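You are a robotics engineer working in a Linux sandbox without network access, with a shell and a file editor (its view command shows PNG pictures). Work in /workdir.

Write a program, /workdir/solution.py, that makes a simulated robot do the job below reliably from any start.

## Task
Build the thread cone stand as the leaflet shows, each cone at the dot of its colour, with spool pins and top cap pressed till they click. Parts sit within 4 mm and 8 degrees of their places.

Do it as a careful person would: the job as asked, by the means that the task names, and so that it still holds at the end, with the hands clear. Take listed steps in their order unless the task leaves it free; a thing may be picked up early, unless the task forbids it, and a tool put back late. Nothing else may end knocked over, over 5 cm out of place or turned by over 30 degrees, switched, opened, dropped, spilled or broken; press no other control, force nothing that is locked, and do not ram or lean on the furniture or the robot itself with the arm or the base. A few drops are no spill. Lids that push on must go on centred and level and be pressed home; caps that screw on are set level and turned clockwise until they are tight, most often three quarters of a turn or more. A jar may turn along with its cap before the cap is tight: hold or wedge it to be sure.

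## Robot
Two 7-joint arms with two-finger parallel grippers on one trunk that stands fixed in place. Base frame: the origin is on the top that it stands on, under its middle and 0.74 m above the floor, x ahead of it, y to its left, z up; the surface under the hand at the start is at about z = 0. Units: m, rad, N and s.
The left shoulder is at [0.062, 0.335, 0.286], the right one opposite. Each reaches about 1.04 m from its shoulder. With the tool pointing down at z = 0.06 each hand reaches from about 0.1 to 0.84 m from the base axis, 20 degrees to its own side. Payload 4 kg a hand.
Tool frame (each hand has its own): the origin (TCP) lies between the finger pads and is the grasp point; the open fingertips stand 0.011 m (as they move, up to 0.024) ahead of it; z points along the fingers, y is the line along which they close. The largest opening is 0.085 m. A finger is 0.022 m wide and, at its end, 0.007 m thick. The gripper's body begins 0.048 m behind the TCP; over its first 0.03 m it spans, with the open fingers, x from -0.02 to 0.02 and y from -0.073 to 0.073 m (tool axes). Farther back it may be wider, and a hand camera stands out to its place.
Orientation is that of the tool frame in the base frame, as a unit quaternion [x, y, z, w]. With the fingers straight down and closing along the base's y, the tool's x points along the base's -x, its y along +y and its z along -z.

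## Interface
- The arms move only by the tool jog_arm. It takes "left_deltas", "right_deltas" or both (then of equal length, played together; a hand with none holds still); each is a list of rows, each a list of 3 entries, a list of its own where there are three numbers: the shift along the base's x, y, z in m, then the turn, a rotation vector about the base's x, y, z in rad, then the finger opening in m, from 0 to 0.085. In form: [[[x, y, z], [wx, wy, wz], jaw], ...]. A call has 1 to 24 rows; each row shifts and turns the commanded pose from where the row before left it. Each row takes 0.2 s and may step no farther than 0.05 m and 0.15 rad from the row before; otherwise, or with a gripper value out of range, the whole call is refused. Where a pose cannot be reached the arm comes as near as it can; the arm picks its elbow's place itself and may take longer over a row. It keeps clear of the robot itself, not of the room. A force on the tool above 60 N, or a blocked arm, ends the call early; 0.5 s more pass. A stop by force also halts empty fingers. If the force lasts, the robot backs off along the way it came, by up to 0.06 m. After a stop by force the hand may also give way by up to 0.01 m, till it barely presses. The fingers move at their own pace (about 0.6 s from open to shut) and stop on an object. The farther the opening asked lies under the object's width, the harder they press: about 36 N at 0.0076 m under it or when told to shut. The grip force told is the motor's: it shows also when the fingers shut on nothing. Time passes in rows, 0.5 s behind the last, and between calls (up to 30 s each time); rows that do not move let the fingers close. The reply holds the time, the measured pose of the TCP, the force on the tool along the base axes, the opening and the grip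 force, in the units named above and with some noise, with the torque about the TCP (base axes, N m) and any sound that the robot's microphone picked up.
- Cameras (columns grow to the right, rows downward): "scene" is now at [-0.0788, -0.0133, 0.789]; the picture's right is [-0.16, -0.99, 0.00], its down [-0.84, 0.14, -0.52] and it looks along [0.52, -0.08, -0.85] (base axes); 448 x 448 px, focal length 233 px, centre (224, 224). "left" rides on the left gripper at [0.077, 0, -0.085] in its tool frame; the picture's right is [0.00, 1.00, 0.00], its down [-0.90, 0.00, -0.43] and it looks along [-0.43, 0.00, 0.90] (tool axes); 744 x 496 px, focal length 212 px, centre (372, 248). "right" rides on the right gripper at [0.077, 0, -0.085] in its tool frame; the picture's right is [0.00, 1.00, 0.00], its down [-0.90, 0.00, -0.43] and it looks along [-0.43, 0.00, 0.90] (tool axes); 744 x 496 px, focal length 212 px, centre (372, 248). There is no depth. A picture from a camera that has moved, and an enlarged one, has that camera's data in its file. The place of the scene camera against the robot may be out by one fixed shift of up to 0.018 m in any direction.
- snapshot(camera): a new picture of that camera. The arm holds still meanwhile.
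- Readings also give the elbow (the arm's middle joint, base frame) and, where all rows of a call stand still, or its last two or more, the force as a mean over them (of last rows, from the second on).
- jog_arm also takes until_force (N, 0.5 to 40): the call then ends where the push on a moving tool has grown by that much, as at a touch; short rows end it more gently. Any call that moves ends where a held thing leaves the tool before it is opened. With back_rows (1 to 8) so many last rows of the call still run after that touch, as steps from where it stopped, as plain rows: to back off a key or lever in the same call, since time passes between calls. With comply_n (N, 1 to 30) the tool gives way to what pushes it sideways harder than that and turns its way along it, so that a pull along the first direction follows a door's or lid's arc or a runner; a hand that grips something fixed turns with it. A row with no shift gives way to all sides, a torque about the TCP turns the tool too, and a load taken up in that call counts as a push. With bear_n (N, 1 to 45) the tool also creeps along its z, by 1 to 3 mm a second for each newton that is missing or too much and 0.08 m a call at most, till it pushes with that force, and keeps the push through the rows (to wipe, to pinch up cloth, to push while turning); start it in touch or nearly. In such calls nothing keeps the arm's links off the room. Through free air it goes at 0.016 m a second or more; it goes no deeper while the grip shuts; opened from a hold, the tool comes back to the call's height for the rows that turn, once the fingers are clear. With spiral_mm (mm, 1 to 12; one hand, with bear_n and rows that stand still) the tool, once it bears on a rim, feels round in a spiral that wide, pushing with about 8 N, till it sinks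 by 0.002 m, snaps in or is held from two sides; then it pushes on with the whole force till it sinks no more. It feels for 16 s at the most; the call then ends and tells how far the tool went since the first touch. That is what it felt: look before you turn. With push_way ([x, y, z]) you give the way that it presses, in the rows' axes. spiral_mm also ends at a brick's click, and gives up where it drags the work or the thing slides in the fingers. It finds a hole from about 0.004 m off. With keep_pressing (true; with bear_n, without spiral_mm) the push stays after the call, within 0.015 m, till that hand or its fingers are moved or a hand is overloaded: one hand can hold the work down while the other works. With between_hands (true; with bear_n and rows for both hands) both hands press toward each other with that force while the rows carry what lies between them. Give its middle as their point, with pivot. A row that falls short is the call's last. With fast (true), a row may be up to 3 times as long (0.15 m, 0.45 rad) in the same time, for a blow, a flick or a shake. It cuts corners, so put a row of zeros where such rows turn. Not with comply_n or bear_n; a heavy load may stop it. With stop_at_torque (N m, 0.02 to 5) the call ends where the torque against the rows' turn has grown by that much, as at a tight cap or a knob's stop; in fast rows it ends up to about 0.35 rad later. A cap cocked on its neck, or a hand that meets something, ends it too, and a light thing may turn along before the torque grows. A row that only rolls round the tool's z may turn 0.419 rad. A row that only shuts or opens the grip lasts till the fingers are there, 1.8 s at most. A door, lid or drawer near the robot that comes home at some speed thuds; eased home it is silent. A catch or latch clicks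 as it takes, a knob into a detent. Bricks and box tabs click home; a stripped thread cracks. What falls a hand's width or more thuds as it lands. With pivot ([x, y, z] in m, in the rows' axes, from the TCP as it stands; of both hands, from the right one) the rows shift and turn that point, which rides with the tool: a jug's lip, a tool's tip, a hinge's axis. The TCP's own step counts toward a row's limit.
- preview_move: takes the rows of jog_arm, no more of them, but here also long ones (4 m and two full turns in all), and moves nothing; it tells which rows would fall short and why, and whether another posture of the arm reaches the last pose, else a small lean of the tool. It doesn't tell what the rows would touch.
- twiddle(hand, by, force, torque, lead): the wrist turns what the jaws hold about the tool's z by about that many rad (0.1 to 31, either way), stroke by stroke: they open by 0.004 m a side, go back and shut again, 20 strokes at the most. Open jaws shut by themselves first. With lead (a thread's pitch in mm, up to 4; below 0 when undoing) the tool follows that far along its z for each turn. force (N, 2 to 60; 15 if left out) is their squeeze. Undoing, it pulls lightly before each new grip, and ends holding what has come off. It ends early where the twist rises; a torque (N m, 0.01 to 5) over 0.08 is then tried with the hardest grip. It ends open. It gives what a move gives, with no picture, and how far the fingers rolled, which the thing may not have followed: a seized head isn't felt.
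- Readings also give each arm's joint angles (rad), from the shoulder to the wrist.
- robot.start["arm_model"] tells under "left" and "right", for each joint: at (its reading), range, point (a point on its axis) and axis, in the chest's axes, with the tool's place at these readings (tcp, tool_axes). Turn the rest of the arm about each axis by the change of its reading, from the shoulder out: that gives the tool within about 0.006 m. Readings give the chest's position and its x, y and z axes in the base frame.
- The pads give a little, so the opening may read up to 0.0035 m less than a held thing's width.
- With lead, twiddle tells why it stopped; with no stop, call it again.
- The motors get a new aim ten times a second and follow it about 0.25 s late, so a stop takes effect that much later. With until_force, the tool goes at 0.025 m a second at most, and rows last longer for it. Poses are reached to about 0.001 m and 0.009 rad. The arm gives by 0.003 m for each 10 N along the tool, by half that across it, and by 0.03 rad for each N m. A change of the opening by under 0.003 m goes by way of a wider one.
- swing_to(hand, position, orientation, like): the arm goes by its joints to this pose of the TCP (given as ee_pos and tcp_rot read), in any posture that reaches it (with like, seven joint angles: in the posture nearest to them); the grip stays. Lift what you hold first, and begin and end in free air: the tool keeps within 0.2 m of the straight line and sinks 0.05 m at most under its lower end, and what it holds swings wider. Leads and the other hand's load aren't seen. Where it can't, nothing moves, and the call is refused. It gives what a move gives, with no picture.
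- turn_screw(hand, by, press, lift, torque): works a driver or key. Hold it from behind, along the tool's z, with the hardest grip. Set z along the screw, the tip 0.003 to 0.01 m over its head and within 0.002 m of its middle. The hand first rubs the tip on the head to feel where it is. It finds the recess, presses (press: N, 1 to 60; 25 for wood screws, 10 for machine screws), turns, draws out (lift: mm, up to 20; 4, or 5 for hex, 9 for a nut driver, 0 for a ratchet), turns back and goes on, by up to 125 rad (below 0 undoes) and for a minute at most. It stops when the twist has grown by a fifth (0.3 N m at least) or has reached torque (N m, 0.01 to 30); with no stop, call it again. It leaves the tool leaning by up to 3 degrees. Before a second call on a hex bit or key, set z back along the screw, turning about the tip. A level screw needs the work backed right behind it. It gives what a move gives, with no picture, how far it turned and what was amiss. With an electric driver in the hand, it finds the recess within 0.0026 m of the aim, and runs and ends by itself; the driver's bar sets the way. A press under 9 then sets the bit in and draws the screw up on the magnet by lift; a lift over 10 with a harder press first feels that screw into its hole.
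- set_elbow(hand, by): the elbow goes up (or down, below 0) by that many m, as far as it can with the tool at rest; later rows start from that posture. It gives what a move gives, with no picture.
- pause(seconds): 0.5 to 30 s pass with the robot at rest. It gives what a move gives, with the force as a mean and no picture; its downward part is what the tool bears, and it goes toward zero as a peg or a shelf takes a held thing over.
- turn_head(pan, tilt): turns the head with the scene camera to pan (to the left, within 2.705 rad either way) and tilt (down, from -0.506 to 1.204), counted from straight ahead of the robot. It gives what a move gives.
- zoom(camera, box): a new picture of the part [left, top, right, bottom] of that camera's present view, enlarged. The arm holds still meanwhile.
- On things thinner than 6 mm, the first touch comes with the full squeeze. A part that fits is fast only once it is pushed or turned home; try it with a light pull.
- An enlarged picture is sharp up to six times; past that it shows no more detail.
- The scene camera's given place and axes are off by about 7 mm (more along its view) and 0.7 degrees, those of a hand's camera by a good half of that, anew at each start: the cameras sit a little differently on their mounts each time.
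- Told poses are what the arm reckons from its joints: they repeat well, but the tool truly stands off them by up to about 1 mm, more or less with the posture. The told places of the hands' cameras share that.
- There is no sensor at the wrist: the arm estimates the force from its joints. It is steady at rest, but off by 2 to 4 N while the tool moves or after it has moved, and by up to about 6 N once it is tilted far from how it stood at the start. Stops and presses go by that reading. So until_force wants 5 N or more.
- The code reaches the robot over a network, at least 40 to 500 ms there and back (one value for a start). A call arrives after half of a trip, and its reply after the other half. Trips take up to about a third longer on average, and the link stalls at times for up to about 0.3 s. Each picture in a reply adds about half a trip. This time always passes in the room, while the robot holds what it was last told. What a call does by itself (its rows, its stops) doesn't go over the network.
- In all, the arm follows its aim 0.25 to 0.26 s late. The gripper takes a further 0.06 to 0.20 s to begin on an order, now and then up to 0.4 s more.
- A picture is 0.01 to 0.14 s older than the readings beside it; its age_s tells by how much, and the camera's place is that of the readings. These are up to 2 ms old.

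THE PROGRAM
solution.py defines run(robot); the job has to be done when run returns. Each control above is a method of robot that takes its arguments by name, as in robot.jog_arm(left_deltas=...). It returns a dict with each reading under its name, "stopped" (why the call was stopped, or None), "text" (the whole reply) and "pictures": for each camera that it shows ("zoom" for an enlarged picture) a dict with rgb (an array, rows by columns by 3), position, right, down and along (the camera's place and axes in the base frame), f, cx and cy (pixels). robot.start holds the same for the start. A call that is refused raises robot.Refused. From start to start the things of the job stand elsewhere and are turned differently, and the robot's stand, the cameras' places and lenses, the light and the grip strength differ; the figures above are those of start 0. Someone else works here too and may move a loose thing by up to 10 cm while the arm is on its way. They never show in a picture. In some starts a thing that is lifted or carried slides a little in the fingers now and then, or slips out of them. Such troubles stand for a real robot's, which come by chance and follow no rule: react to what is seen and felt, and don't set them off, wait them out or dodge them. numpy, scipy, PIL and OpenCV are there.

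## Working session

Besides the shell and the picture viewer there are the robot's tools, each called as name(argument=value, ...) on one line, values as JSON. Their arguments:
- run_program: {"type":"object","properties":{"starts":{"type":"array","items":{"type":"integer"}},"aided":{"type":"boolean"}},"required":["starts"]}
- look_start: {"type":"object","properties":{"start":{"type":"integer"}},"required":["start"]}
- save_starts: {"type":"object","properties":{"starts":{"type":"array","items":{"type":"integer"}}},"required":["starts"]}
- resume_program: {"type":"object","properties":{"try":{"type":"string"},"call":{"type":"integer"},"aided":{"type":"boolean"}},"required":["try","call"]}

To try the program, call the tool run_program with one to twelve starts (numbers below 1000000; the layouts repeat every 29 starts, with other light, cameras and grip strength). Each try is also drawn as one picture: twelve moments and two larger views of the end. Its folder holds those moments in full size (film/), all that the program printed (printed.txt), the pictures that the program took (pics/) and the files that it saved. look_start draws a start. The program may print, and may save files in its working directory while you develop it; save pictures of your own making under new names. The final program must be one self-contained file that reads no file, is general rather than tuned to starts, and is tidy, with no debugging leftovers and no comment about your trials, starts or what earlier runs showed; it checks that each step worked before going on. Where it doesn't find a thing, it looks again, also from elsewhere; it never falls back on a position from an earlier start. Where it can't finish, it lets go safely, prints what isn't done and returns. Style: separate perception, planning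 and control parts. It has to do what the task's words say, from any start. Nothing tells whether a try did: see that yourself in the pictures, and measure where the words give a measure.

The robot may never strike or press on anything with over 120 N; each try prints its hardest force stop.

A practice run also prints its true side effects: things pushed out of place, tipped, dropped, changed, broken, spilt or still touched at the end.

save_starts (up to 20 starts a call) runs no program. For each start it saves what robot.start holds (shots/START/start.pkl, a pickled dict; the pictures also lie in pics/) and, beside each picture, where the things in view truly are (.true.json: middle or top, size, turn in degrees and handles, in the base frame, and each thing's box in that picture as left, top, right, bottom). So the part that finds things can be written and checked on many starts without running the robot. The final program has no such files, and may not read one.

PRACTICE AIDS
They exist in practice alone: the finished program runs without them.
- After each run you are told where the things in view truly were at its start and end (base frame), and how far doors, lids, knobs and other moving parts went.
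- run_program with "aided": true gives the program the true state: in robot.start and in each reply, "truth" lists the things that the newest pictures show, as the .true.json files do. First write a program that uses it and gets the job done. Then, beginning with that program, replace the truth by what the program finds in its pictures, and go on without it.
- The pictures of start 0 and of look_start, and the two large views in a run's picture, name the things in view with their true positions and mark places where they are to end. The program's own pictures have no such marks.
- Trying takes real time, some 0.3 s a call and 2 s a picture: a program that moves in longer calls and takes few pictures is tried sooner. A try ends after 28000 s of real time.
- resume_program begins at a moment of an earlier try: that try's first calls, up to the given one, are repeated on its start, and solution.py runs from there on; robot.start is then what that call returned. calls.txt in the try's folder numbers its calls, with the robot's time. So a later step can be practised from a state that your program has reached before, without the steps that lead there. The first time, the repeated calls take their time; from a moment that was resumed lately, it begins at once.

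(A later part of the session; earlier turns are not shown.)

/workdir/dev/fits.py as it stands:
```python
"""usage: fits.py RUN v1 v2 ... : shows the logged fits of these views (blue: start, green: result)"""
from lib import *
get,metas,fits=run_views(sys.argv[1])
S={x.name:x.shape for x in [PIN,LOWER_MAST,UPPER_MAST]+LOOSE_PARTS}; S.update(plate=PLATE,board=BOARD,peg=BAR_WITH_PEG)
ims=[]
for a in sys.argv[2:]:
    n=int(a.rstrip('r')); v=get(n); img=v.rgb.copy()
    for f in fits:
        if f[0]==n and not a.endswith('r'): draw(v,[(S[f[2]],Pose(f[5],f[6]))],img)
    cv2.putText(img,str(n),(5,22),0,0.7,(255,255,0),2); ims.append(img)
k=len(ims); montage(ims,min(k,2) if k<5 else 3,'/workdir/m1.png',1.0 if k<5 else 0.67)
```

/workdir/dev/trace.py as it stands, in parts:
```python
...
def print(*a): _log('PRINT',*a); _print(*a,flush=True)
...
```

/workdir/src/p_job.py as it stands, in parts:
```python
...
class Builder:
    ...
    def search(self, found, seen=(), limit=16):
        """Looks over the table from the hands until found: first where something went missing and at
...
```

run_program(starts=[0,11,12,13,17,3], aided=true)

```text
start 0: the program ran to its end; ended at 621 s after 438 calls; force stops 0; side effects: none; picture: runs/017_start0/film.png
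truly, at the start (base frame, m): cone holder middle [0.255, 0.198, 0.023], turned -165.0 degrees; yellow thread cone middle [0.435, -0.304, 0.062], turned 163.0 degrees; cone holder middle [0.284, 0.117, 0.023], turned 88.0 degrees; red thread cone middle [0.396, -0.418, 0.062], turned -90.0 degrees; cone holder middle [0.378, -0.53, 0.017], turned -156.0 degrees; green thread cone middle [0.414, 0.259, 0.056], turned -50.0 degrees; cone holder middle [0.218, -0.38, 0.023], turned -178.0 degrees; blue thread cone middle [0.43, 0.066, 0.062], turned -82.0 degrees; lower mast middle [0.451, -0.095, 0.059], turned -90.0 degrees; mast joiner middle [0.493, 0.217, 0.03], turned -80.0 degrees; upper mast middle [0.451, -0.145, 0.058], turned -90.0 degrees; thread guide bar middle [0.194, -0.06, 0.011], turned -75.0 degrees; spool pin middle [0.451, 0.005, 0.051], turned -90.0 degrees; spool pin middle [0.451, -0.045, 0.051], turned -90.0 degrees; spool pin middle [0.451, -0.195, 0.051], turned -90.0 degrees; spool pin middle [0.451, -0.245, 0.051], turned -90.0 degrees
truly, at the end (base frame, m): yellow thread cone middle [0.332, -0.001, 0.08], turned -153.0 degrees; red thread cone middle [0.332, -0.071, 0.08], turned -15.0 degrees; green thread cone middle [0.333, -0.167, 0.08], turned -125.0 degrees; blue thread cone middle [0.333, -0.237, 0.08], turned -112.0 degrees; lower mast middle [0.331, -0.12, 0.077], turned -90.0 degrees; mast joiner middle [0.331, -0.12, 0.131], turned -90.0 degrees; upper mast middle [0.332, -0.12, 0.184], turned -90.0 degrees; thread guide bar middle [0.332, -0.12, 0.223], turned -90.0 degrees; top cap middle [0.332, -0.12, 0.238], turned 84.0 degrees
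Not in place: mast joiner, upper mast.

start 11: the program ran to its end; ended at 949 s after 584 calls; force stops 0; side effects: none; picture: runs/017_start11/film.png
truly, at the start (base frame, m): cone holder middle [0.062, 0.132, 0.017], turned 64.0 degrees; yellow thread cone middle [0.43, -0.25, 0.062], turned -46.0 degrees; cone holder middle [0.227, 0.19, 0.023], turned 71.0 degrees; red thread cone middle [0.402, -0.384, 0.059], turned -106.0 degrees; cone holder middle [0.072, -0.073, 0.017], turned -131.0 degrees; green thread cone middle [0.359, 0.337, 0.06], turned -55.0 degrees; cone holder middle [0.204, -0.191, 0.023], turned -118.0 degrees; blue thread cone middle [0.466, 0.185, 0.062], turned -90.0 degrees; lower mast middle [0.451, 0.005, 0.059], turned -90.0 degrees; mast joiner middle [0.391, 0.217, 0.03], turned 125.0 degrees; upper mast middle [0.451, -0.045, 0.058], turned -90.0 degrees; thread guide bar middle [0.409, -0.054, 0.011], turned 85.0 degrees; spool pin middle [0.451, 0.105, 0.051], turned -90.0 degrees; spool pin middle [0.451, 0.055, 0.051], turned -90.0 degrees; spool pin middle [0.451, -0.095, 0.051], turned -90.0 degrees; spool pin middle [0.451, -0.145, 0.051], turned -90.0 degrees
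truly, at the end (base frame, m): yellow thread cone middle [0.332, 0.099, 0.08], turned -1.0 degrees; cone holder middle [0.332, 0.099, 0.041], turned 27.0 degrees; red thread cone middle [0.333, 0.028, 0.08], turned -61.0 degrees; green thread cone middle [0.331, -0.068, 0.08], turned -145.0 degrees; cone holder middle [0.332, 0.028, 0.041], turned -104.0 degrees; blue thread cone middle [0.332, -0.138, 0.08], turned -75.0 degrees; lower mast middle [0.331, -0.02, 0.077], turned -90.0 degrees; mast joiner middle [0.331, -0.02, 0.131], turned 90.0 degrees; upper mast middle [0.332, -0.02, 0.184], turned -90.0 degrees; thread guide bar middle [0.331, -0.02, 0.223], turned 89.0 degrees; spool pin middle [0.332, 0.028, 0.049], turned -105.0 degrees; top cap middle [0.332, -0.02, 0.238], turned -166.0 degrees
Trouble: the guide bar cannot be taken where it is.
Trouble: the lower mast did not go in.
Trouble: the lower mast did not go in.
The stand is built.

start 12: the program ran to its end; ended at 361 s after 261 calls; force stops 0; side effects: none; picture: runs/017_start12/film.png
truly, at the start (base frame, m): cone holder middle [0.22, -0.107, 0.021], turned 132.0 degrees; yellow thread cone middle [0.756, 0.158, 0.062], turned 71.0 degrees; cone holder middle [0.553, -0.18, 0.023], turned 148.0 degrees; red thread cone middle [0.868, 0.046, 0.062], turned 0.0 degrees; cone holder middle [0.95, 0.111, 0.017], turned -55.0 degrees; green thread cone middle [0.246, 0.07, 0.062], turned 112.0 degrees; cone holder middle [0.707, -0.322, 0.017], turned -156.0 degrees; blue thread cone middle [0.373, 0.133, 0.062], turned -67.0 degrees; lower mast middle [0.545, 0.101, 0.059], turned 0.0 degrees; mast joiner middle [0.48, -0.216, 0.024], turned 1.0 degrees;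 upper mast middle [0.595, 0.101, 0.058], turned 0.0 degrees; thread guide bar middle [0.508, -0.104, 0.011], turned -176.0 degrees; spool pin middle [0.445, 0.101, 0.051], turned 0.0 degrees; spool pin middle [0.495, 0.101, 0.051], turned 0.0 degrees; spool pin middle [0.645, 0.101, 0.051], turned 0.0 degrees; spool pin middle [0.695, 0.101, 0.051], turned 0.0 degrees
truly, at the end (base frame, m): cone holder middle [0.22, -0.107, 0.021], turned 132.0 degrees; yellow thread cone middle [0.756, 0.158, 0.062], turned 71.0 degrees; cone holder middle [0.553, -0.18, 0.023], turned 148.0 degrees; red thread cone middle [0.868, 0.046, 0.062], turned 0.0 degrees; cone holder middle [0.95, 0.111, 0.017], turned -55.0 degrees; green thread cone middle [0.246, 0.07, 0.062], turned 112.0 degrees; cone holder middle [0.707, -0.322, 0.017], turned -156.0 degrees; blue thread cone middle [0.373, 0.133, 0.062], turned -67.0 degrees; lower mast middle [0.545, 0.101, 0.059], turned 0.0 degrees; mast joiner middle [0.48, -0.216, 0.024], turned 1.0 degrees; upper mast middle [0.595, 0.101, 0.058], turned 0.0 degrees; thread guide bar middle [0.508, -0.104, 0.011], turned -176.0 degrees; spool pin middle [0.452, -0.019, 0.049], turned -15.0 degrees; spool pin middle [0.522, -0.019, 0.049], turned -15.0 degrees; spool pin middle [0.618, -0.019, 0.049], turned -15.0 degrees; spool pin middle [0.508, 0.026, 0.011], turned -90.0 degrees
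Trouble: the spool pin did not go in.
Trouble: the seat of the spool pin was not made out.
Trouble: the spool pin slipped out of the fingers.
Trouble: no spool pin is to be found.
Stopped: no spool pin is to be found.
Not in place: spool pin, cone holder, cone holder, cone holder, cone holder, yellow cone, red cone, green cone, blue cone, lower mast, mast joiner, upper mast, guide bar, top cap.

start 13: the program ran to its end; ended at 798 s after 510 calls; force stops 0; side effects: none; picture: runs/017_start13/film.png
truly, at the start (base frame, m): cone holder middle [0.317, 0.296, 0.023], turned -103.0 degrees; yellow thread cone middle [0.479, -0.167, 0.062], turned 52.0 degrees; cone holder middle [0.48, 0.436, 0.02], turned 136.0 degrees; red thread cone middle [0.351, -0.334, 0.025], turned 151.0 degrees; cone holder middle [0.346, -0.168, 0.023], turned -76.0 degrees; green thread cone middle [0.399, 0.359, 0.062], turned -163.0 degrees; cone holder middle [0.147, -0.146, 0.02], turned 62.0 degrees; blue thread cone middle [0.479, 0.262, 0.062], turned -60.0 degrees; lower mast middle [0.451, 0.105, 0.059], turned -90.0 degrees; mast joiner middle [0.207, 0.344, 0.03], turned -87.0 degrees; upper mast middle [0.451, 0.055, 0.058], turned -90.0 degrees; thread guide bar middle [0.214, 0.114, 0.011], turned -109.0 degrees; spool pin middle [0.451, 0.205, 0.051], turned -90.0 degrees; spool pin middle [0.451, 0.155, 0.051], turned -90.0 degrees; spool pin middle [0.451, 0.005, 0.051], turned -90.0 degrees; spool pin middle [0.451, -0.045, 0.051], turned -90.0 degrees
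truly, at the end (base frame, m): yellow thread cone middle [0.332, 0.196, 0.08], turned 82.0 degrees; red thread cone middle [0.332, 0.127, 0.08], turned 112.0 degrees; green thread cone middle [0.332, 0.031, 0.08], turned 137.0 degrees; blue thread cone middle [0.333, -0.039, 0.08], turned -104.0 degrees; lower mast middle [0.331, 0.08, 0.077], turned 180.0 degrees; mast joiner middle [0.331, 0.08, 0.131], turned -90.0 degrees; upper mast middle [0.331, 0.08, 0.184], turned -90.0 degrees; thread guide bar middle [0.331, 0.08, 0.223], turned 90.0 degrees; top cap middle [0.331, 0.08, 0.238], turned 70.0 degrees
Not in place: mast joiner, upper mast.

start 17: the program ran to its end; ended at 713 s after 518 calls; force stops 0; side effects: none; picture: runs/017_start17/film.png
truly, at the start (base frame, m): cone holder middle [0.538, -0.199, 0.017], turned -80.0 degrees; yellow thread cone middle [0.852, 0.184, 0.062], turned 81.0 degrees; cone holder middle [0.532, 0.196, 0.023], turned -100.0 degrees; red thread cone middle [0.875, 0.033, 0.062], turned -179.0 degrees; cone holder middle [0.857, -0.177, 0.017], turned 39.0 degrees; green thread cone middle [0.258, 0.114, 0.059], turned 97.0 degrees; cone holder middle [0.6, -0.195, 0.017], turned -77.0 degrees; blue thread cone middle [0.416, 0.151, 0.062], turned -151.0 degrees; lower mast middle [0.595, 0.151, 0.059], turned 0.0 degrees; mast joiner middle [0.63, 0.106, 0.03], turned -72.0 degrees; upper mast middle [0.645, 0.151, 0.058], turned 0.0 degrees; thread guide bar middle [0.62, -0.084, 0.011], turned 2.0 degrees; spool pin middle [0.495, 0.151, 0.051], turned 0.0 degrees; spool pin middle [0.545, 0.151, 0.051], turned 0.0 degrees; spool pin middle [0.695, 0.151, 0.051], turned 0.0 degrees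; spool pin middle [0.745, 0.151, 0.051], turned 0.0 degrees
truly, at the end (base frame, m): cone holder middle [0.669, 0.031, 0.041], turned -34.0 degrees; yellow thread cone middle [0.502, 0.031, 0.08], turned 36.0 degrees; red thread cone middle [0.573, 0.032, 0.08], turned -104.0 degrees; green thread cone middle [0.669, 0.032, 0.08], turned -52.0 degrees; blue thread cone middle [0.739, 0.032, 0.08], turned -151.0 degrees; lower mast middle [0.62, 0.031, 0.077], turned 0.0 degrees; mast joiner middle [0.62, 0.031, 0.131], turned -90.0 degrees; upper mast middle [0.621, 0.031, 0.184], turned 0.0 degrees; thread guide bar middle [0.62, 0.031, 0.223], turned 0.0 degrees; spool pin middle [0.669, 0.031, 0.049], turned -15.0 degrees; top cap middle [0.621, 0.031, 0.238], turned 120.0 degrees
Trouble: the cone holder slipped out of the fingers.
Trouble: the red cone slipped out of the fingers.
The stand is built.

start 3: the program ran to its end; ended at 679 s after 424 calls; force stops 0; side effects: none; picture: runs/017_start3/film.png
truly, at the start (base frame, m): cone holder middle [0.077, 0.062, 0.017], turned 24.0 degrees; yellow thread cone middle [0.41, -0.194, 0.062], turned 162.0 degrees; cone holder middle [0.188, 0.314, 0.023], turned -29.0 degrees; red thread cone middle [0.389, -0.295, 0.062], turned 85.0 degrees; cone holder middle [0.286, -0.299, 0.023], turned -79.0 degrees; green thread cone middle [0.382, 0.389, 0.059], turned -4.0 degrees; cone holder middle [0.478, -0.316, 0.022], turned -152.0 degrees; blue thread cone middle [0.497, 0.262, 0.062], turned -121.0 degrees; lower mast middle [0.451, 0.055, 0.059], turned -90.0 degrees; mast joiner middle [0.146, 0.153, 0.024], turned -131.0 degrees; upper mast middle [0.451, 0.005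, 0.058], turned -90.0 degrees; thread guide bar middle [0.224, 0.123, 0.011], turned -95.0 degrees; spool pin middle [0.451, 0.155, 0.051], turned -90.0 degrees; spool pin middle [0.451, 0.105, 0.051], turned -90.0 degrees; spool pin middle [0.451, -0.045, 0.051], turned -90.0 degrees; spool pin middle [0.451, -0.095, 0.051], turned -90.0 degrees
truly, at the end (base frame, m): yellow thread cone middle [0.331, 0.147, 0.08], turned -168.0 degrees; red thread cone middle [0.331, 0.079, 0.08], turned 145.0 degrees; cone holder middle [0.331, -0.089, 0.041], turned -64.0 degrees; green thread cone middle [0.332, -0.017, 0.08], turned -94.0 degrees; cone holder middle [0.332, -0.018, 0.041], turned -31.0 degrees; blue thread cone middle [0.331, -0.09, 0.08], turned 164.0 degrees; lower mast middle [0.331, 0.03, 0.077], turned 180.0 degrees; mast joiner middle [0.331, 0.03, 0.131], turned 179.0 degrees; upper mast middle [0.331, 0.03, 0.184], turned -91.0 degrees; thread guide bar middle [0.332, 0.03, 0.223], turned -91.0 degrees; spool pin middle [0.331, -0.018, 0.049], turned -90.0 degrees; spool pin middle [0.331, -0.089, 0.049], turned -90.0 degrees; top cap middle [0.332, 0.03, 0.238], turned 115.0 degrees
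Trouble: the right arm did not get through: it fell short.
The stand is built.
```

```bash
cd /workdir; grep -n "== STEP spool pin 0.118" -m1 runs/017_start12/log.txt; sed -n '1,12p' runs/017_start12/log.txt | cut -c1-330; awk '/== STEP spool pin 0.048/{f=1} f' runs/017_start12/log.txt | head -70 | cut -c1-200
```

```text
49:[158s c97] == STEP spool pin 0.118
[6s c13]    fit find_board board v0 d [2.4 2.4 5.9] rot [ 0.4 -1.6  0.3] sup 0.71 shown 1.00
[6s c13]    fit find_stand board v0 d [ 3.8 -0.2 -3.5] rot [-0.4 -0.5  0.1] sup 0.59 shown 0.48
[6s c13]   look left [ 0.562 -0.017  0.024]
[6s c13]   park right
[19s c19]   look left [ 0.562 -0.017  0.024]
[26s c24]   look left [ 0.562 -0.017  0.024]
[30s c28] calibrated left 3 [-1.3 -0.7  2.1] [-0.0028 -0.0028  0.0038] plate [ 0.5704 -0.0197  0.006 ] 0.0009
[30s c28]   look right [ 0.562 -0.017  0.024]
[30s c28]   park left
[46s c36]   look right [ 0.562 -0.017  0.024]
[53s c39]    elbow right [0.3233, -0.2269, 0.598]
[56s c42]   look right [ 0.562 -0.017  0.024]
[130s c80] == STEP spool pin 0.048
[130s c80]   choose spool pin(0.645,0.101,0.050 T0 r1.00) insp right cost 0.7 pitch -12 tooltilt 12 open 0.029 hold [ 2.5  0.  74.9]  cpu 0.7
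[134s c84]    fit refit spool pin v31 d [-0.9 -0.  -0. ] rot [-0. -0.  0.] sup 0.72 shown 0.79
[142s c88]   take True width 0.0088 q [ 0.6  1.  -0.2  0.8  0.3  1.1 -0.5]
[146s c91]    held v32 d [-0.4 -0.8  0.8] rot [-0.1 -0.2  0. ] sup 0.52 TRUE-est [1.2 0.3 0.4] tilt 0 vs 0.2
[146s c91]    fit sight_in plate v32 d [-0.7  0.6 -0. ] rot [-0.1 -0.   0. ] sup 0.63 shown 0.17
[150s c93]    feel 6 True [ 0.1  0.5 10.6] F [-1.5, 1.0, -0.7]
[154s c94]     jog_arm {'until_force': 24} ['heard: snap']
[154s c94]    feel 24 False [ 2.7  0.6 -2. ] F [-5.2, -5.4, 17.9]
[154s c94]   slide_in True q [ 0.5  0.9 -0.1  1.3  0.3  0.8 -0.7]
[158s c97]    fit confirm spool pin v33 d [ 0.8 -0.1 -1.4] rot [-0.5  0.5  0. ] sup 0.71 shown 0.78
[158s c97] == STEP spool pin 0.118
[158s c97]   choose spool pin(0.695,0.102,0.050 T0 r1.00) insp right cost 0.9 pitch -24 tooltilt 24 open 0.029 hold [ 5.   0.  74.1]  cpu 0.7
[162s c101]    fit refit spool pin v35 d [-0.6 -0.9 -0.1] rot [-0.  0.  0.] sup 0.68 shown 0.82
[170s c105]   take True width 0.0088 q [ 0.6  1.  -0.1  1.   0.3  0.8 -0.6]
[174s c108]    held v36 d [-7.8 -0.9 11.9] rot [-0.3 -0.2  0. ] sup 0.66 TRUE-est [  8.1   0.6 -11. ] tilt 0 vs 0.5
[176s c111]    held v37 d [-0.2 -0.   0.6] rot [-0.  -0.1 -0. ] sup 0.67 TRUE-est [  8.6   0.2 -11.6] tilt 0 vs 0.2
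[176s c111]    fit sight_in plate v37 d [-0.6  0.7 -0. ] rot [-0.  -0.  -0.2] sup 0.64 shown 0.15
[181s c113]    feel 6 True [ 0.2 -0.6 -2.4] F [-2.5, -0.2, 2.3]
[183s c114]    feel 24 False [ 2.8  0.7 -2.7] F [-3.5, -2.9, 13.7]
[186s c115]    feel 14 False [  4.9   0.8 -10.6] F [-2.7, -3.0, 16.9]
[191s c118]    feel 6 False [ 1.4  0.3 -3.9] F [-3.0, 1.8, 0.8]
[194s c119]    feel 24 False [  1.9   0.4 -13.6] F [-0.7, -0.2, 3.2]
[197s c120]    feel 14 False [  2.1   0.6 -18.3] F [-4.0, -2.2, 11.9]
[202s c123]    feel 6 False [ 0.6  2.2 -4.6] F [-1.2, 1.2, 1.1]
[204s c124]    feel 24 False [  0.7   1.9 -10.5] F [-5.4, -0.8, 7.3]
[207s c125]    feel 14 False [  4.5   2.4 -10.9] F [-4.2, -1.2, 16.3]
[212s c128]    feel 6 False [-1.4  1.4 -4.1] F [-0.2, 1.1, -0.3]
[215s c129]    feel 24 False [ -0.7   1.5 -11. ] F [-3.1, -1.6, 6.8]
[218s c130]    feel 14 False [  3.8   1.5 -12.2] F [-1.8, -1.1, 15.8]
[222s c133]    feel 6 False [-0.3 -1.  -3.7] F [-3.3, 1.1, -0.3]
[225s c134]    feel 24 False [ -0.4  -0.9 -11.8] F [-3.4, -0.9, 5.6]
[228s c135]    feel 14 False [  3.3  -0.3 -13.1] F [-2.1, -1.4, 13.7]
[233s c138]    feel 6 False [ 1.  -1.  -4.2] F [-3.0, -0.8, 0.9]
[235s c139]    feel 24 False [  0.9  -0.9 -12.9] F [-2.8, 0.4, 4.1]
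[238s c140]    feel 14 False [  4.8  -0.8 -14.6] F [-0.1, 0.1, 12.9]
[240s c141]   slide_in False q [ 0.5  0.8 -0.   1.3  0.3  0.7 -0.8]
[241s c142] PRINT Trouble: the spool pin did not go in.
[241s c142] == STEP spool pin 0.118
[242s c145]    held v38 d [ 0.1 -0.3 -0.7] rot [-0.1  0.   0. ] sup 0.25 TRUE-est [  9.9   1.2 -20.9] tilt 23 vs 0.1
[244s c148]    held v39 d [ 0.  -0.3 -0.9] rot [-0.  0.  0.] sup 0.27 TRUE-est [ 10.    0.2 -21.2] tilt 23 vs 0.2
[247s c151]    held v40 d [ 0.  -0.3 -0.8] rot [-0.1  0.   0. ] sup 0.26 TRUE-est [ 10.    0.2 -21.3] tilt 23 vs 0.2
[249s c154]    held v41 d [-0.  -0.3 -0.8] rot [-0.1  0.   0. ] sup 0.25 TRUE-est [ 10.1   0.9 -21.4] tilt 23 vs 0.2
[251s c155]   set_down right
[255s c157]     jog_arm {} ['heard: thud']
[255s c157]   set_down right
[255s c157] PRINT Trouble: the seat of the spool pin was not made out.
[255s c157] == STEP spool pin 0.118
[257s c159]     jog_arm {} ['stopped in row 1 (right hand): the held thing left the tool; the commanded pose is now the measured one']
[259s c161] PRINT Trouble: the spool pin slipped out of the fingers.
[259s c161] == STEP spool pin 0.118
[262s c164]   view_of [0.57 0.03 0.02] v42
[264s c167]   view_of [ 0.57 -0.01  0.02] v43
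[266s c170]   view_of [ 0.61 -0.01  0.02] v44
[269s c173]   view_of [ 0.53 -0.02  0.02] v45
[271s c176]   view_of [ 0.57 -0.05  0.02] v46
[274s c179]   view_of [ 0.61 -0.05  0.02] v47
[276s c182]   view_of [ 0.53 -0.06  0.02] v48
[279s c185]   view_of [ 0.65 -0.01  0.02] v49
[282s c188]   view_of [ 0.49 -0.02  0.02] v50
[285s c191]   view_of [ 0.65 -0.05  0.02] v51
[288s c194]   view_of [ 0.49 -0.06  0.02] v52
[291s c197]   view_of [0.61 0.11 0.02] v53
[294s c200]   view_of [0.53 0.1  0.02] v54
[297s c203]   view_of [ 0.69 -0.01  0.02] v55
[301s c206]   view_of [ 0.45 -0.02  0.02] v56
[305s c209]   view_of [0.65 0.11 0.02] v57
[305s c209] PRINT Trouble: no spool pin is to be found.
[305s c209] == STEP spool pin 0.118
[307s c212]   view_of [0.57 0.03 0.02] v58
```

```bash
cd /workdir/dev && timeout 100 python3 fits.py 017_start12 36r 36 32r 32
```

```text
(no output)
```

View /workdir/m1.png

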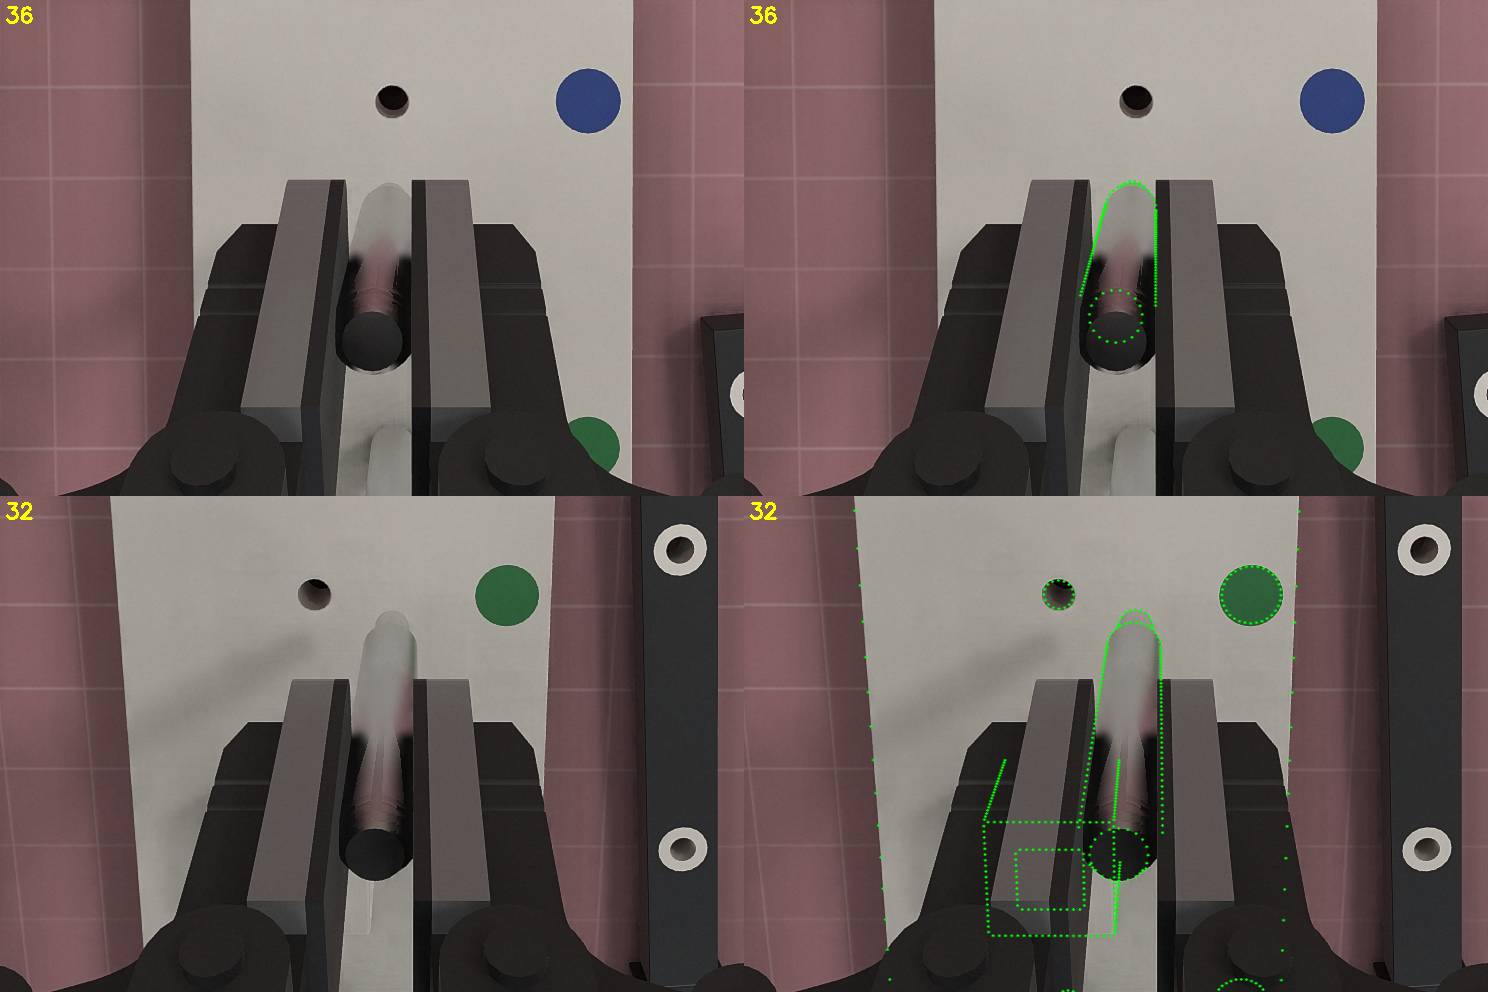

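```bash
cd /workdir && cat > dev/odd.py <<'E'
"""odd.py RUN : the unusual lines of a run's log"""
import sys,glob,re
import numpy as np
for f in sorted(glob.glob(f'/workdir/runs/{sys.argv[1]}*/log.txt')):
    print('#####',f.split('/')[3]); step=''; last=None; n=0
    for l in open(f):
        l=l.rstrip(); show=False
        nums=lambda key:np.array(re.search(key+r' ?\[([^\]]*)\]',l).group(1).split(),float)
        if '== ' in l: step=l; n=0; continue
        if re.search('PRINT|forget|set_down|preview|view_of|thud|stopped|short|take False|slide_in False|survey cpu|end, cpu',l): show=True
        m=re.search(r'sup ([\d.]+)',l)
        if m and float(m.group(1))<0.36: show=True
        if ' held v' in l and (np.abs(nums(' d')).max()>2.5 or np.abs(nums('rot')).max()>1.5 or 'TRUE' in l and np.abs(nums('TRUE-est')).max()>2.6): show=True
        if re.search('fit (refit|sight_in|confirm)',l) and np.abs(nums(' d')).max()>3: show=True
        if 'feel' in l:
            n+=1
            if n>2 or 'feel 6 True' in l and nums('True')[2]>6 or 'feel 7' in l or 'feel 11' in l: show=True
        if show:
            if step: print(step); step=''
            l=re.sub(r'\s+',' ',l).replace('[ ','[')
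            if 'view_of' in l and last and 'view_of' in last: print(' ',l.split('view_of')[1],end=''); continue
            print(' ',l[:170]); last=l
E
python3 dev/odd.py 017_start0; python3 dev/odd.py 017_start11;  python3 dev/odd.py 017_start13
```

```text
##### 017_start0
  [49s c44] survey cpu 11.7 board [0.3547 -0.1198 -0. ] -1.573 scene [-3.6 51.5 14. ] ['yellow cone', 'red cone', 'green cone', 'blue cone']
[178s c132] == STEP cone holder -0.048
  [181s c135] forget yellow cone(0.436,-0.305,0.061 T0 r0.72)
  [188s c139] view_of [0.45 -0.32 0.02] v46
[244s c176] == STEP cone holder 0.118
  [273s c196] forget yellow cone(0.341,-0.325,0.061 T0 r0.70)
  [273s c196] forget yellow cone(0.341,-0.325,0.061 T0 r0.70)
  [273s c196] forget red cone(0.397,-0.419,0.061 T0 r0.75)
  [273s c196] forget yellow cone(0.341,-0.325,0.061 T0 r0.70)
  [273s c196] forget red cone(0.397,-0.419,0.061 T0 r0.75)
  [273s c196] forget green cone(0.412,0.261,0.055 T0 r0.75)
  [273s c196] forget yellow cone(0.341,-0.325,0.061 T0 r0.70)
  [273s c196] forget red cone(0.397,-0.419,0.061 T0 r0.75)
  [273s c196] forget green cone(0.412,0.261,0.055 T0 r0.75)
  [273s c196] forget blue cone(0.432,0.066,0.061 T0 r0.69)
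  [273s c196] forget yellow cone(0.341,-0.325,0.061 T0 r0.70)
  [273s c196] forget red cone(0.397,-0.419,0.061 T0 r0.75)
  [273s c196] forget green cone(0.412,0.261,0.055 T0 r0.75)
  [273s c196] forget blue cone(0.432,0.066,0.061 T0 r0.69)
  [273s c196] forget lower mast(0.450,-0.095,0.058 T0 r1.00)
  [273s c196] forget yellow cone(0.341,-0.325,0.061 T0 r0.70)
  [273s c196] forget red cone(0.397,-0.419,0.061 T0 r0.75)
  [273s c196] forget green cone(0.412,0.261,0.055 T0 r0.75)
  [273s c196] forget blue cone(0.432,0.066,0.061 T0 r0.69)
  [273s c196] forget lower mast(0.450,-0.095,0.058 T0 r1.00)
  [273s c196] forget mast joiner(0.494,0.226,0.023 T0 r0.79)
  [273s c196] forget yellow cone(0.341,-0.325,0.061 T0 r0.70)
  [273s c196] forget red cone(0.397,-0.419,0.061 T0 r0.75)
  [273s c196] forget green cone(0.412,0.261,0.055 T0 r0.75)
  [273s c196] forget blue cone(0.432,0.066,0.061 T0 r0.69)
  [273s c196] forget lower mast(0.450,-0.095,0.058 T0 r1.00)
  [273s c196] forget mast joiner(0.494,0.226,0.023 T0 r0.79)
  [273s c196] forget upper mast(0.450,-0.145,0.057 T0 r1.00)
  [273s c196] forget yellow cone(0.341,-0.325,0.061 T0 r0.70)
  [273s c196] forget red cone(0.397,-0.419,0.061 T0 r0.75)
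  [273s c196] forget green cone(0.412,0.261,0.055 T0 r0.75)
  [273s c196] forget blue cone(0.432,0.066,0.061 T0 r0.69)
  [273s c196] forget lower mast(0.450,-0.095,0.058 T0 r1.00)
  [273s c196] forget mast joiner(0.494,0.226,0.023 T0 r0.79)
  [273s c196] forget upper mast(0.450,-0.145,0.057 T0 r1.00)
  [273s c196] forget guide bar(0.194,-0.060,0.011 T2 r0.75)
[401s c281] == STEP lower mast 0
  [418s c294] feel 6 True [-0.1 0.9 23. ] F [-1.1, -0.3, 0.3]
  [422s c295] feel 11 True [-0. 0.2 -1. ] F [-1.2, 1.8, 2.7]
[424s c298] == STEP mast joiner 0
  [448s c315] feel 6 True [0.6 0.1 17.6] F [-1.1, 0.6, 1.6]
  [451s c316] feel 11 False [0.6 -0.3 -2.1] F [-1.2, 3.2, 7.8]
[500s c355] == STEP top cap 0
  [534s c373] set_down right
  [534s c374] preview: right hand would fall short: row 19, 20 (row 19: the arm would meet the other arm; short by 0.022 m and 0.0 rad; another posture of the arm reaches t
  [534s c375] preview: right hand would fall short: row 23 (row 23: the arm would meet the other arm; short by 0.012 m and 0.0 rad; another posture of the arm reaches the l
  [566s c396] set_down right
  [596s c420] feel 6 True [-0.1 0.6 1.5] F [2.4, 1.2, 0.9]
  [599s c421] feel 24 True [1.1 0.8 -2.5] F [1.6, 0.4, 3.2]
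[603s c425] == REVIEW
  [605s c428] fit refit upper mast v123 d [0. 0. 0.] rot [0. 0. 0.] sup 0.00 shown 0.00
  [605s c428] fit refit mast joiner v123 d [0. 0. 0.] rot [0. 0. 0.] sup 0.00 shown 0.00
  [609s c431] fit refit upper mast v124 d [0. 0. 0.] rot [0. 0. 0.] sup 0.00 shown 0.00
  [609s c431] fit refit mast joiner v124 d [0. 0. 0.] rot [0. 0. 0.] sup 0.00 shown 0.00
  [613s c434] fit refit upper mast v125 d [0. 0. 0.] rot [0. 0. 0.] sup 0.00 shown 0.00
  [613s c434] fit refit mast joiner v125 d [0. 0. 0.] rot [0. 0. 0.] sup 0.00 shown 0.00
  [621s c438] PRINT Not in place: mast joiner, upper mast.
  [621s c438] end, cpu 74
##### 017_start11
  [65s c47] survey cpu 14.7 board [0.3563 -0.0185 0. ] -1.583 scene [14.5 51.5 6. ] ['yellow cone', 'red cone', 'green cone', 'blue cone']
[110s c64] == STEP spool pin -0.048
  [129s c77] feel 6 True [-0.2 -0.1 6.1] F [-0.1, 0.0, -1.5]
[136s c81] == STEP spool pin 0.048
  [154s c94] feel 6 True [0.3 -0. 11.7] F [-1.0, -0.4, 0.8]
[162s c98] == STEP spool pin 0.118
  [180s c111] feel 6 True [-0.2 0.1 10.8] F [-0.2, 0.7, 0.1]
[303s c181] == STEP cone holder 0.118
  [354s c208] forget yellow cone(0.432,-0.252,0.061 T0 r0.73)
  [354s c208] forget yellow cone(0.432,-0.252,0.061 T0 r0.73)
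  [354s c208] forget red cone(0.403,-0.386,0.057 T11 r0.77)
  [354s c208] forget yellow cone(0.432,-0.252,0.061 T0 r0.73)
  [354s c208] forget red cone(0.403,-0.386,0.057 T11 r0.77)
  [354s c208] forget green cone(0.361,0.333,0.061 T0 r0.70)
  [354s c208] forget yellow cone(0.432,-0.252,0.061 T0 r0.73)
  [354s c208] forget red cone(0.403,-0.386,0.057 T11 r0.77)
  [354s c208] forget green cone(0.361,0.333,0.061 T0 r0.70)
  [354s c208] forget blue cone(0.468,0.186,0.061 T0 r0.75)
  [354s c208] forget yellow cone(0.432,-0.252,0.061 T0 r0.73)
  [354s c208] forget red cone(0.403,-0.386,0.057 T11 r0.77)
  [354s c208] forget green cone(0.361,0.333,0.061 T0 r0.70)
  [354s c208] forget blue cone(0.468,0.186,0.061 T0 r0.75)
  [354s c208] forget lower mast(0.452,0.005,0.058 T0 r1.00)
  [354s c208] forget yellow cone(0.432,-0.252,0.061 T0 r0.73)
  [354s c208] forget red cone(0.403,-0.386,0.057 T11 r0.77)
  [354s c208] forget green cone(0.361,0.333,0.061 T0 r0.70)
  [354s c208] forget blue cone(0.468,0.186,0.061 T0 r0.75)
  [354s c208] forget lower mast(0.452,0.005,0.058 T0 r1.00)
  [354s c208] forget mast joiner(0.392,0.218,0.029 T0 r0.80)
  [354s c208] forget yellow cone(0.432,-0.252,0.061 T0 r0.73)
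  [354s c208] forget red cone(0.403,-0.386,0.057 T11 r0.77)
  [354s c208] forget green cone(0.361,0.333,0.061 T0 r0.70)
  [354s c208] forget blue cone(0.468,0.186,0.061 T0 r0.75)
  [354s c208] forget lower mast(0.452,0.005,0.058 T0 r1.00)
  [354s c208] forget mast joiner(0.392,0.218,0.029 T0 r0.80)
  [354s c208] forget upper mast(0.451,-0.045,0.057 T0 r1.00)
  [354s c208] forget guide bar(0.410,-0.054,0.011 T2 r0.63) ghost
  [354s c208] PRINT Trouble: the guide bar cannot be taken where it is.
  [360s c211] view_of [0.38 -0.02 0.02] v62
   [0.34 -0.02 0.02] v63  [381s c222] forget guide bar(0.204,0.585,0.004 T0 r0.38)
  [388s c226] view_of [0.38 -0.02 0.02] v65
   [0.34 -0.02 0.02] v66   [0.34 -0.06 0.02] v67   [0.34 0.02 0.02] v68   [0.3 -0.02 0.02] v69   [0.3 -0.06 0.02] v70   [0.3 0.02 0.02] v71   [0.34 -0.1 0.02] v72   [0.34 0.06 0.02] v73   [0.3 -0.1 0.02] v74  [483s c283] set_down right
  [496s c291] forget yellow cone(0.432,-0.252,0.061 T0 r0.73)
  [496s c291] forget red cone(0.403,-0.386,0.057 T11 r0.77)
  [496s c291] forget green cone(0.361,0.333,0.061 T0 r0.70)
  [496s c291] forget blue cone(0.468,0.186,0.061 T0 r0.75)
  [496s c291] forget lower mast(0.452,0.005,0.058 T0 r1.00)
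  [496s c291] forget mast joiner(0.392,0.218,0.029 T0 r0.80)
  [496s c291] forget upper mast(0.451,-0.045,0.057 T0 r1.00)
  [496s c291] forget guide bar(0.210,0.170,0.011 T0 r1.00)
[646s c382] == STEP lower mast 0
  [661s c393] held v108 d [-3.4 0.1 1.7] rot [0.4 -1.1 -0.2] sup 0.69 TRUE-est [2.9 -0.3 -2.5] tilt 0 vs 1.2
  [664s c395] feel 6 True [0.3 -0.4 23.5] F [0.1, -1.2, 0.6]
  [666s c396] feel 11 True [0.8 -0.5 23.5] F [0.0, -0.9, 1.6]
  [666s c397] held v109 d [-5.8 0.9 4.9] rot [-0.8 -0.8 1.2] sup 0.76 TRUE-est [7.5 -0.4 -6.9] tilt 1 vs 1.0
  [671s c400] feel 6 True [0.5 -4.2 23.6] F [-1.2, -1.8, 0.3]
  [672s c401] feel 11 True [0.9 -4.6 23.6] F [-1.3, -0.3, 0.6]
  [672s c402] held v110 d [-1.6 0.6 0.5] rot [-0.4 -0.9 0.1] sup 0.68 TRUE-est [7.7 -1. -8.3] tilt 1 vs 1.3
  [677s c405] feel 6 True [-0.5 -2.4 23.4] F [-0.3, -0.4, -0.1]
  [679s c406] feel 11 True [-0.2 -2.6 23.4] F [-0.8, -1.6, -0.7]
  [679s c407] held v111 d [-0.1 0.1 0.2] rot [-0.1 -0.1 0. ] sup 0.68 TRUE-est [6.7 -0.7 -7.8] tilt 1 vs 0.3
  [684s c410] feel 6 True [-1.6 -3. 23.3] F [-0.2, -0.2, -0.7]
  [686s c411] feel 11 True [-1.5 -3.5 23.3] F [0.7, -0.8, -1.0]
  [686s c412] held v112 d [0.5 0.4 -0.4] rot [-0.1 0.4 0. ] sup 0.68 TRUE-est [6.5 -0.2 -8.4] tilt 0 vs 0.4
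  [690s c415] feel 6 True [-2.1 -4.5 23.2] F [1.0, -0.3, 1.0]
  [692s c416] feel 11 True [-2. -4.9 23.2] F [-0.5, -1.5, 1.8]
  [692s c417] held v113 d [-2. -0.5 0. ] rot [0. -1.3 -0.1] sup 0.70 TRUE-est [6.5 -0.3 -8.6] tilt 1 vs 1.6
  [697s c420] feel 6 True [-0. -4. 23.1] F [-0.1, 0.0, 1.2]
  [699s c421] feel 11 True [0.2 -5.1 23. ] F [0.6, -0.1, -1.4]
  [699s c422] held v114 d [-1.2 0.2 -0.1] rot [-0. -0.7 0.1] sup 0.66 TRUE-est [6.5 -0.3 -8.9] tilt 1 vs 1.0
  [700s c423] slide_in False q [1.1 0.4 0.2 1.8 -0.2 0.9 0.8]
  [702s c424] PRINT Trouble: the lower mast did not go in.
[702s c424] == STEP lower mast 0
  [703s c427] held v115 d [0.3 -0.5 -0.4] rot [0.3 -0.4 0.1] sup 0.67 TRUE-est [5.8 0.1 -7.9] tilt 1 vs 0.6
  [707s c429] feel 6 True [-0.5 0.3 17.5] F [0.2, -1.8, 0.2]
  [709s c430] feel 11 True [0.3 -0.2 17.5] F [-2.8, -1.0, 1.0]
  [709s c431] held v116 d [-1.4 0.9 -0.3] rot [-0.2 -0.4 0. ] sup 0.75 TRUE-est [6.3 -0.5 -8.3] tilt 0 vs 0.4
  [714s c434] feel 6 True [1.3 -0.2 17.6] F [-0.3, -0.2, 0.2]
  [715s c435] feel 11 True [2. -0.5 17.7] F [-0.3, -1.2, -0.9]
  [715s c436] held v117 d [-1.4 -0.1 2.4] rot [-0.1 -0.3 0.1] sup 0.68 TRUE-est [7.1 -0.6 -10.5] tilt 1 vs 0.7
  [720s c439] feel 6 True [0. 0. 17.4] F [-0.4, -2.4, 1.8]
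  [722s c440] feel 11 True [0.3 -0.3 17.3] F [0.2, -0.5, -0.4]
  [722s c441] held v118 d [-1.8 0.1 -2.7] rot [0. -1.6 0.1] sup 0.80 TRUE-est [7.3 -1. -8.3] tilt 1 vs 1.8
  [727s c444] feel 6 True [-0.6 1.4 17.3] F [0.0, -3.1, 1.1]
  [729s c445] feel 11 True [-0.4 0.9 17.2] F [1.0, -1.0, 1.7]
  [729s c446] held v119 d [-2.2 -0.2 -0.4] rot [0.2 -1.3 -0. ] sup 0.81 TRUE-est [7.6 -0.7 -8.2] tilt 0 vs 1.2
  [733s c449] feel 6 True [-1.6 0.4 17.4] F [-1.2, 0.4, 1.7]
  [735s c450] feel 11 True [-1.7 -0.1 17.2] F [0.4, -1.0, -0.2]
  [735s c451] held v120 d [-0.5 -0.2 0.1] rot [-0.1 -0.4 -0.2] sup 0.80 TRUE-est [6.8 -0.6 -8.5] tilt 0 vs 0.6
  [740s c454] feel 6 True [0.8 0.1 16.9] F [-1.6, -2.9, -0.9]
  [742s c455] feel 11 True [1.1 -0.7 16.9] F [-1.5, -1.8, -1.0]
  [742s c456] held v121 d [-1. 0. -0.5] rot [0.2 -0.5 0.1] sup 0.78 TRUE-est [7.2 -1.1 -8.3] tilt 0 vs 0.7
  [743s c457] slide_in False q [0.9 0.4 0.1 1.9 -0.2 0.8 0.8]
  [744s c458] set_down left
  [748s c461] held v122 d [4.8 -0.1 -0.3] rot [0.2 1.5 -0.1] sup 0.70 TRUE-est [4. -1.1 -6.7] tilt 1 vs 1.4
  [756s c465] PRINT Trouble: the lower mast did not go in.
[781s c485] == STEP mast joiner 0
  [805s c502] feel 6 True [0.6 -0.3 17.6] F [-1.0, -1.3, 0.8]
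  [808s c503] feel 11 False [-0.2 -0.6 -2.2] F [-0.4, 0.3, 8.5]
[932s c574] == REVIEW
  [935s c577] fit refit mast joiner v151 d [0. 0. 0.] rot [0. 0. 0.] sup 0.00 shown 0.00
  [935s c577] fit refit upper mast v151 d [0. 0. 0.] rot [0. 0. 0.] sup 0.00 shown 0.00
  [949s c584] PRINT The stand is built.
  [949s c584] end, cpu 91
##### 017_start13
  [61s c50] survey cpu 11.1 board [0.355 0.081 0. ] -1.58 scene [25.4 48.2 16.5] ['yellow cone', 'red cone', 'green cone', 'blue cone']
[99s c67] == STEP spool pin -0.048
  [117s c80] feel 6 True [0.2 -0.2 9.9] F [0.3, 0.9, 0.4]
[267s c181] == STEP cone holder 0.118
  [284s c191] forget cone holder(0.480,0.435,0.020 T10 r0.77)
  [284s c191] take False width 0.0601 q [-2.9 -0.7 -2.4 1.8 -0.6 0.9 2.4]
  [302s c199] forget cone holder(0.158,-0.483,0.017 T96 r0.65)
  [305s c202] view_of [0.17 -0.44 0.02] v60
   [0.29 -0.44 0.02] v61   [0.33 -0.36 0.02] v62   [0.33 -0.32 0.02] v63   [0.37 0.08 0.02] v64  [355s c236] fit refit cone holder v68 d [-1.3 -0.9 0.1] rot [0. -0. -1.2] sup 0.08 shown 0.88
  [355s c236] take False width 0.0601 q [0.3 1.1 -0.8 1.1 0.3 1.7 -1.1]
  [374s c246] fit refit cone holder v72 d [-5.1 1. 0.2] rot [-0. 0. 0.9] sup 0.11 shown 0.91
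  [374s c246] take False width 0.0601 q [0.1 0.6 -0.2 1.9 -0.6 1. 0.4]
  [417s c270] forget yellow cone(0.479,-0.168,0.062 T0 r0.72)
  [417s c270] forget yellow cone(0.479,-0.168,0.062 T0 r0.72)
  [417s c270] forget red cone(0.346,-0.327,0.024 T95 r0.64)
  [417s c270] forget yellow cone(0.479,-0.168,0.062 T0 r0.72)
  [417s c270] forget red cone(0.346,-0.327,0.024 T95 r0.64)
  [417s c270] forget green cone(0.402,0.360,0.061 T0 r0.71)
  [417s c270] forget yellow cone(0.479,-0.168,0.062 T0 r0.72)
  [417s c270] forget red cone(0.346,-0.327,0.024 T95 r0.64)
  [417s c270] forget green cone(0.402,0.360,0.061 T0 r0.71)
  [417s c270] forget blue cone(0.482,0.263,0.061 T0 r0.66)
  [417s c270] forget yellow cone(0.479,-0.168,0.062 T0 r0.72)
  [417s c270] forget red cone(0.346,-0.327,0.024 T95 r0.64)
  [417s c270] forget green cone(0.402,0.360,0.061 T0 r0.71)
  [417s c270] forget blue cone(0.482,0.263,0.061 T0 r0.66)
  [417s c270] forget lower mast(0.450,0.105,0.058 T0 r1.00)
  [417s c270] forget yellow cone(0.479,-0.168,0.062 T0 r0.72)
  [417s c270] forget red cone(0.346,-0.327,0.024 T95 r0.64)
  [417s c270] forget green cone(0.402,0.360,0.061 T0 r0.71)
  [417s c270] forget blue cone(0.482,0.263,0.061 T0 r0.66)
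  [417s c270] forget lower mast(0.450,0.105,0.058 T0 r1.00)
  [417s c270] forget mast joiner(0.205,0.341,0.030 T0 r0.75)
  [417s c270] forget yellow cone(0.479,-0.168,0.062 T0 r0.72)
  [417s c270] forget red cone(0.346,-0.327,0.024 T95 r0.64)
  [417s c270] forget green cone(0.402,0.360,0.061 T0 r0.71)
  [417s c270] forget blue cone(0.482,0.263,0.061 T0 r0.66)
  [417s c270] forget lower mast(0.450,0.105,0.058 T0 r1.00)
  [417s c270] forget mast joiner(0.205,0.341,0.030 T0 r0.75)
  [417s c270] forget upper mast(0.450,0.055,0.057 T0 r1.00)
  [417s c270] forget yellow cone(0.479,-0.168,0.062 T0 r0.72)
  [417s c270] forget red cone(0.346,-0.327,0.024 T95 r0.64)
  [417s c270] forget green cone(0.402,0.360,0.061 T0 r0.71)
  [417s c270] forget blue cone(0.482,0.263,0.061 T0 r0.66)
  [417s c270] forget lower mast(0.450,0.105,0.058 T0 r1.00)
  [417s c270] forget mast joiner(0.205,0.341,0.030 T0 r0.75)
  [417s c270] forget upper mast(0.450,0.055,0.057 T0 r1.00)
  [417s c270] forget guide bar(0.215,0.115,0.011 T0 r0.65)
[451s c290] == STEP red cone -0.048
  [483s c308] preview: right hand would fall short: row 24 (row 24: joint 1 at its end (1 is at the shoulder); short by 0.095 m and 0.017 rad; another posture of the arm re
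  [483s c309] preview: right hand would fall short: row 24 (row 24: joint 1 at its end (1 is at the shoulder); short by 0.095 m and 0.017 rad; another posture of the arm re
  [483s c310] preview: right hand would fall short: row 24 (row 24: joint 1 at its end (1 is at the shoulder); short by 0.102 m and 0.0 rad; another posture of the arm reac
  [483s c311] preview: right hand would fall short: row 24 (row 24: joint 1 at its end (1 is at the shoulder); short by 0.016 m and 0.0 rad; another posture of the arm reac
  [483s c312] preview: right hand would fall short: row 24 (row 24: joint 1 at its end (1 is at the shoulder); short by 0.016 m and 0.0 rad; another posture of the arm reac
  [483s c313] preview: right hand would fall short: row 24 (row 24: joint 1 at its end (1 is at the shoulder); short by 0.021 m and 0.0 rad; another posture of the arm reac
[586s c379] == STEP lower mast 0
  [605s c392] feel 6 True [0.2 0.3 23. ] F [1.2, 0.5, 0.9]
  [609s c393] feel 11 True [-0. -0. -0.8] F [0.3, 1.0, 1.4]
[611s c396] == STEP mast joiner 0
  [657s c423] held v112 d [-0. 0.5 1.4] rot [-0.2 -0.1 -0.1] sup 0.77 TRUE-est [0.5 0.2 -2.7] tilt 0 vs 0.3
[774s c496] == REVIEW
  [776s c499] fit refit upper mast v130 d [0. 0. 0.] rot [0. 0. 0.] sup 0.00 shown 0.00
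  [776s c499] fit refit mast joiner v130 d [0. 0. 0.] rot [0. 0. 0.] sup 0.00 shown 0.00
  [781s c502] fit refit upper mast v131 d [0. 0. 0.] rot [0. 0. 0.] sup 0.00 shown 0.00
  [781s c502] fit refit mast joiner v131 d [0. 0. 0.] rot [0. 0. 0.] sup 0.00 shown 0.00
  [789s c506] fit refit upper mast v132 d [0. 0. 0.] rot [0. 0. 0.] sup 0.00 shown 0.00
  [789s c506] fit refit mast joiner v132 d [0. 0. 0.] rot [0. 0. 0.] sup 0.00 shown 0.00
  [798s c510] PRINT Not in place: mast joiner, upper mast.
  [798s c510] end, cpu 92
```

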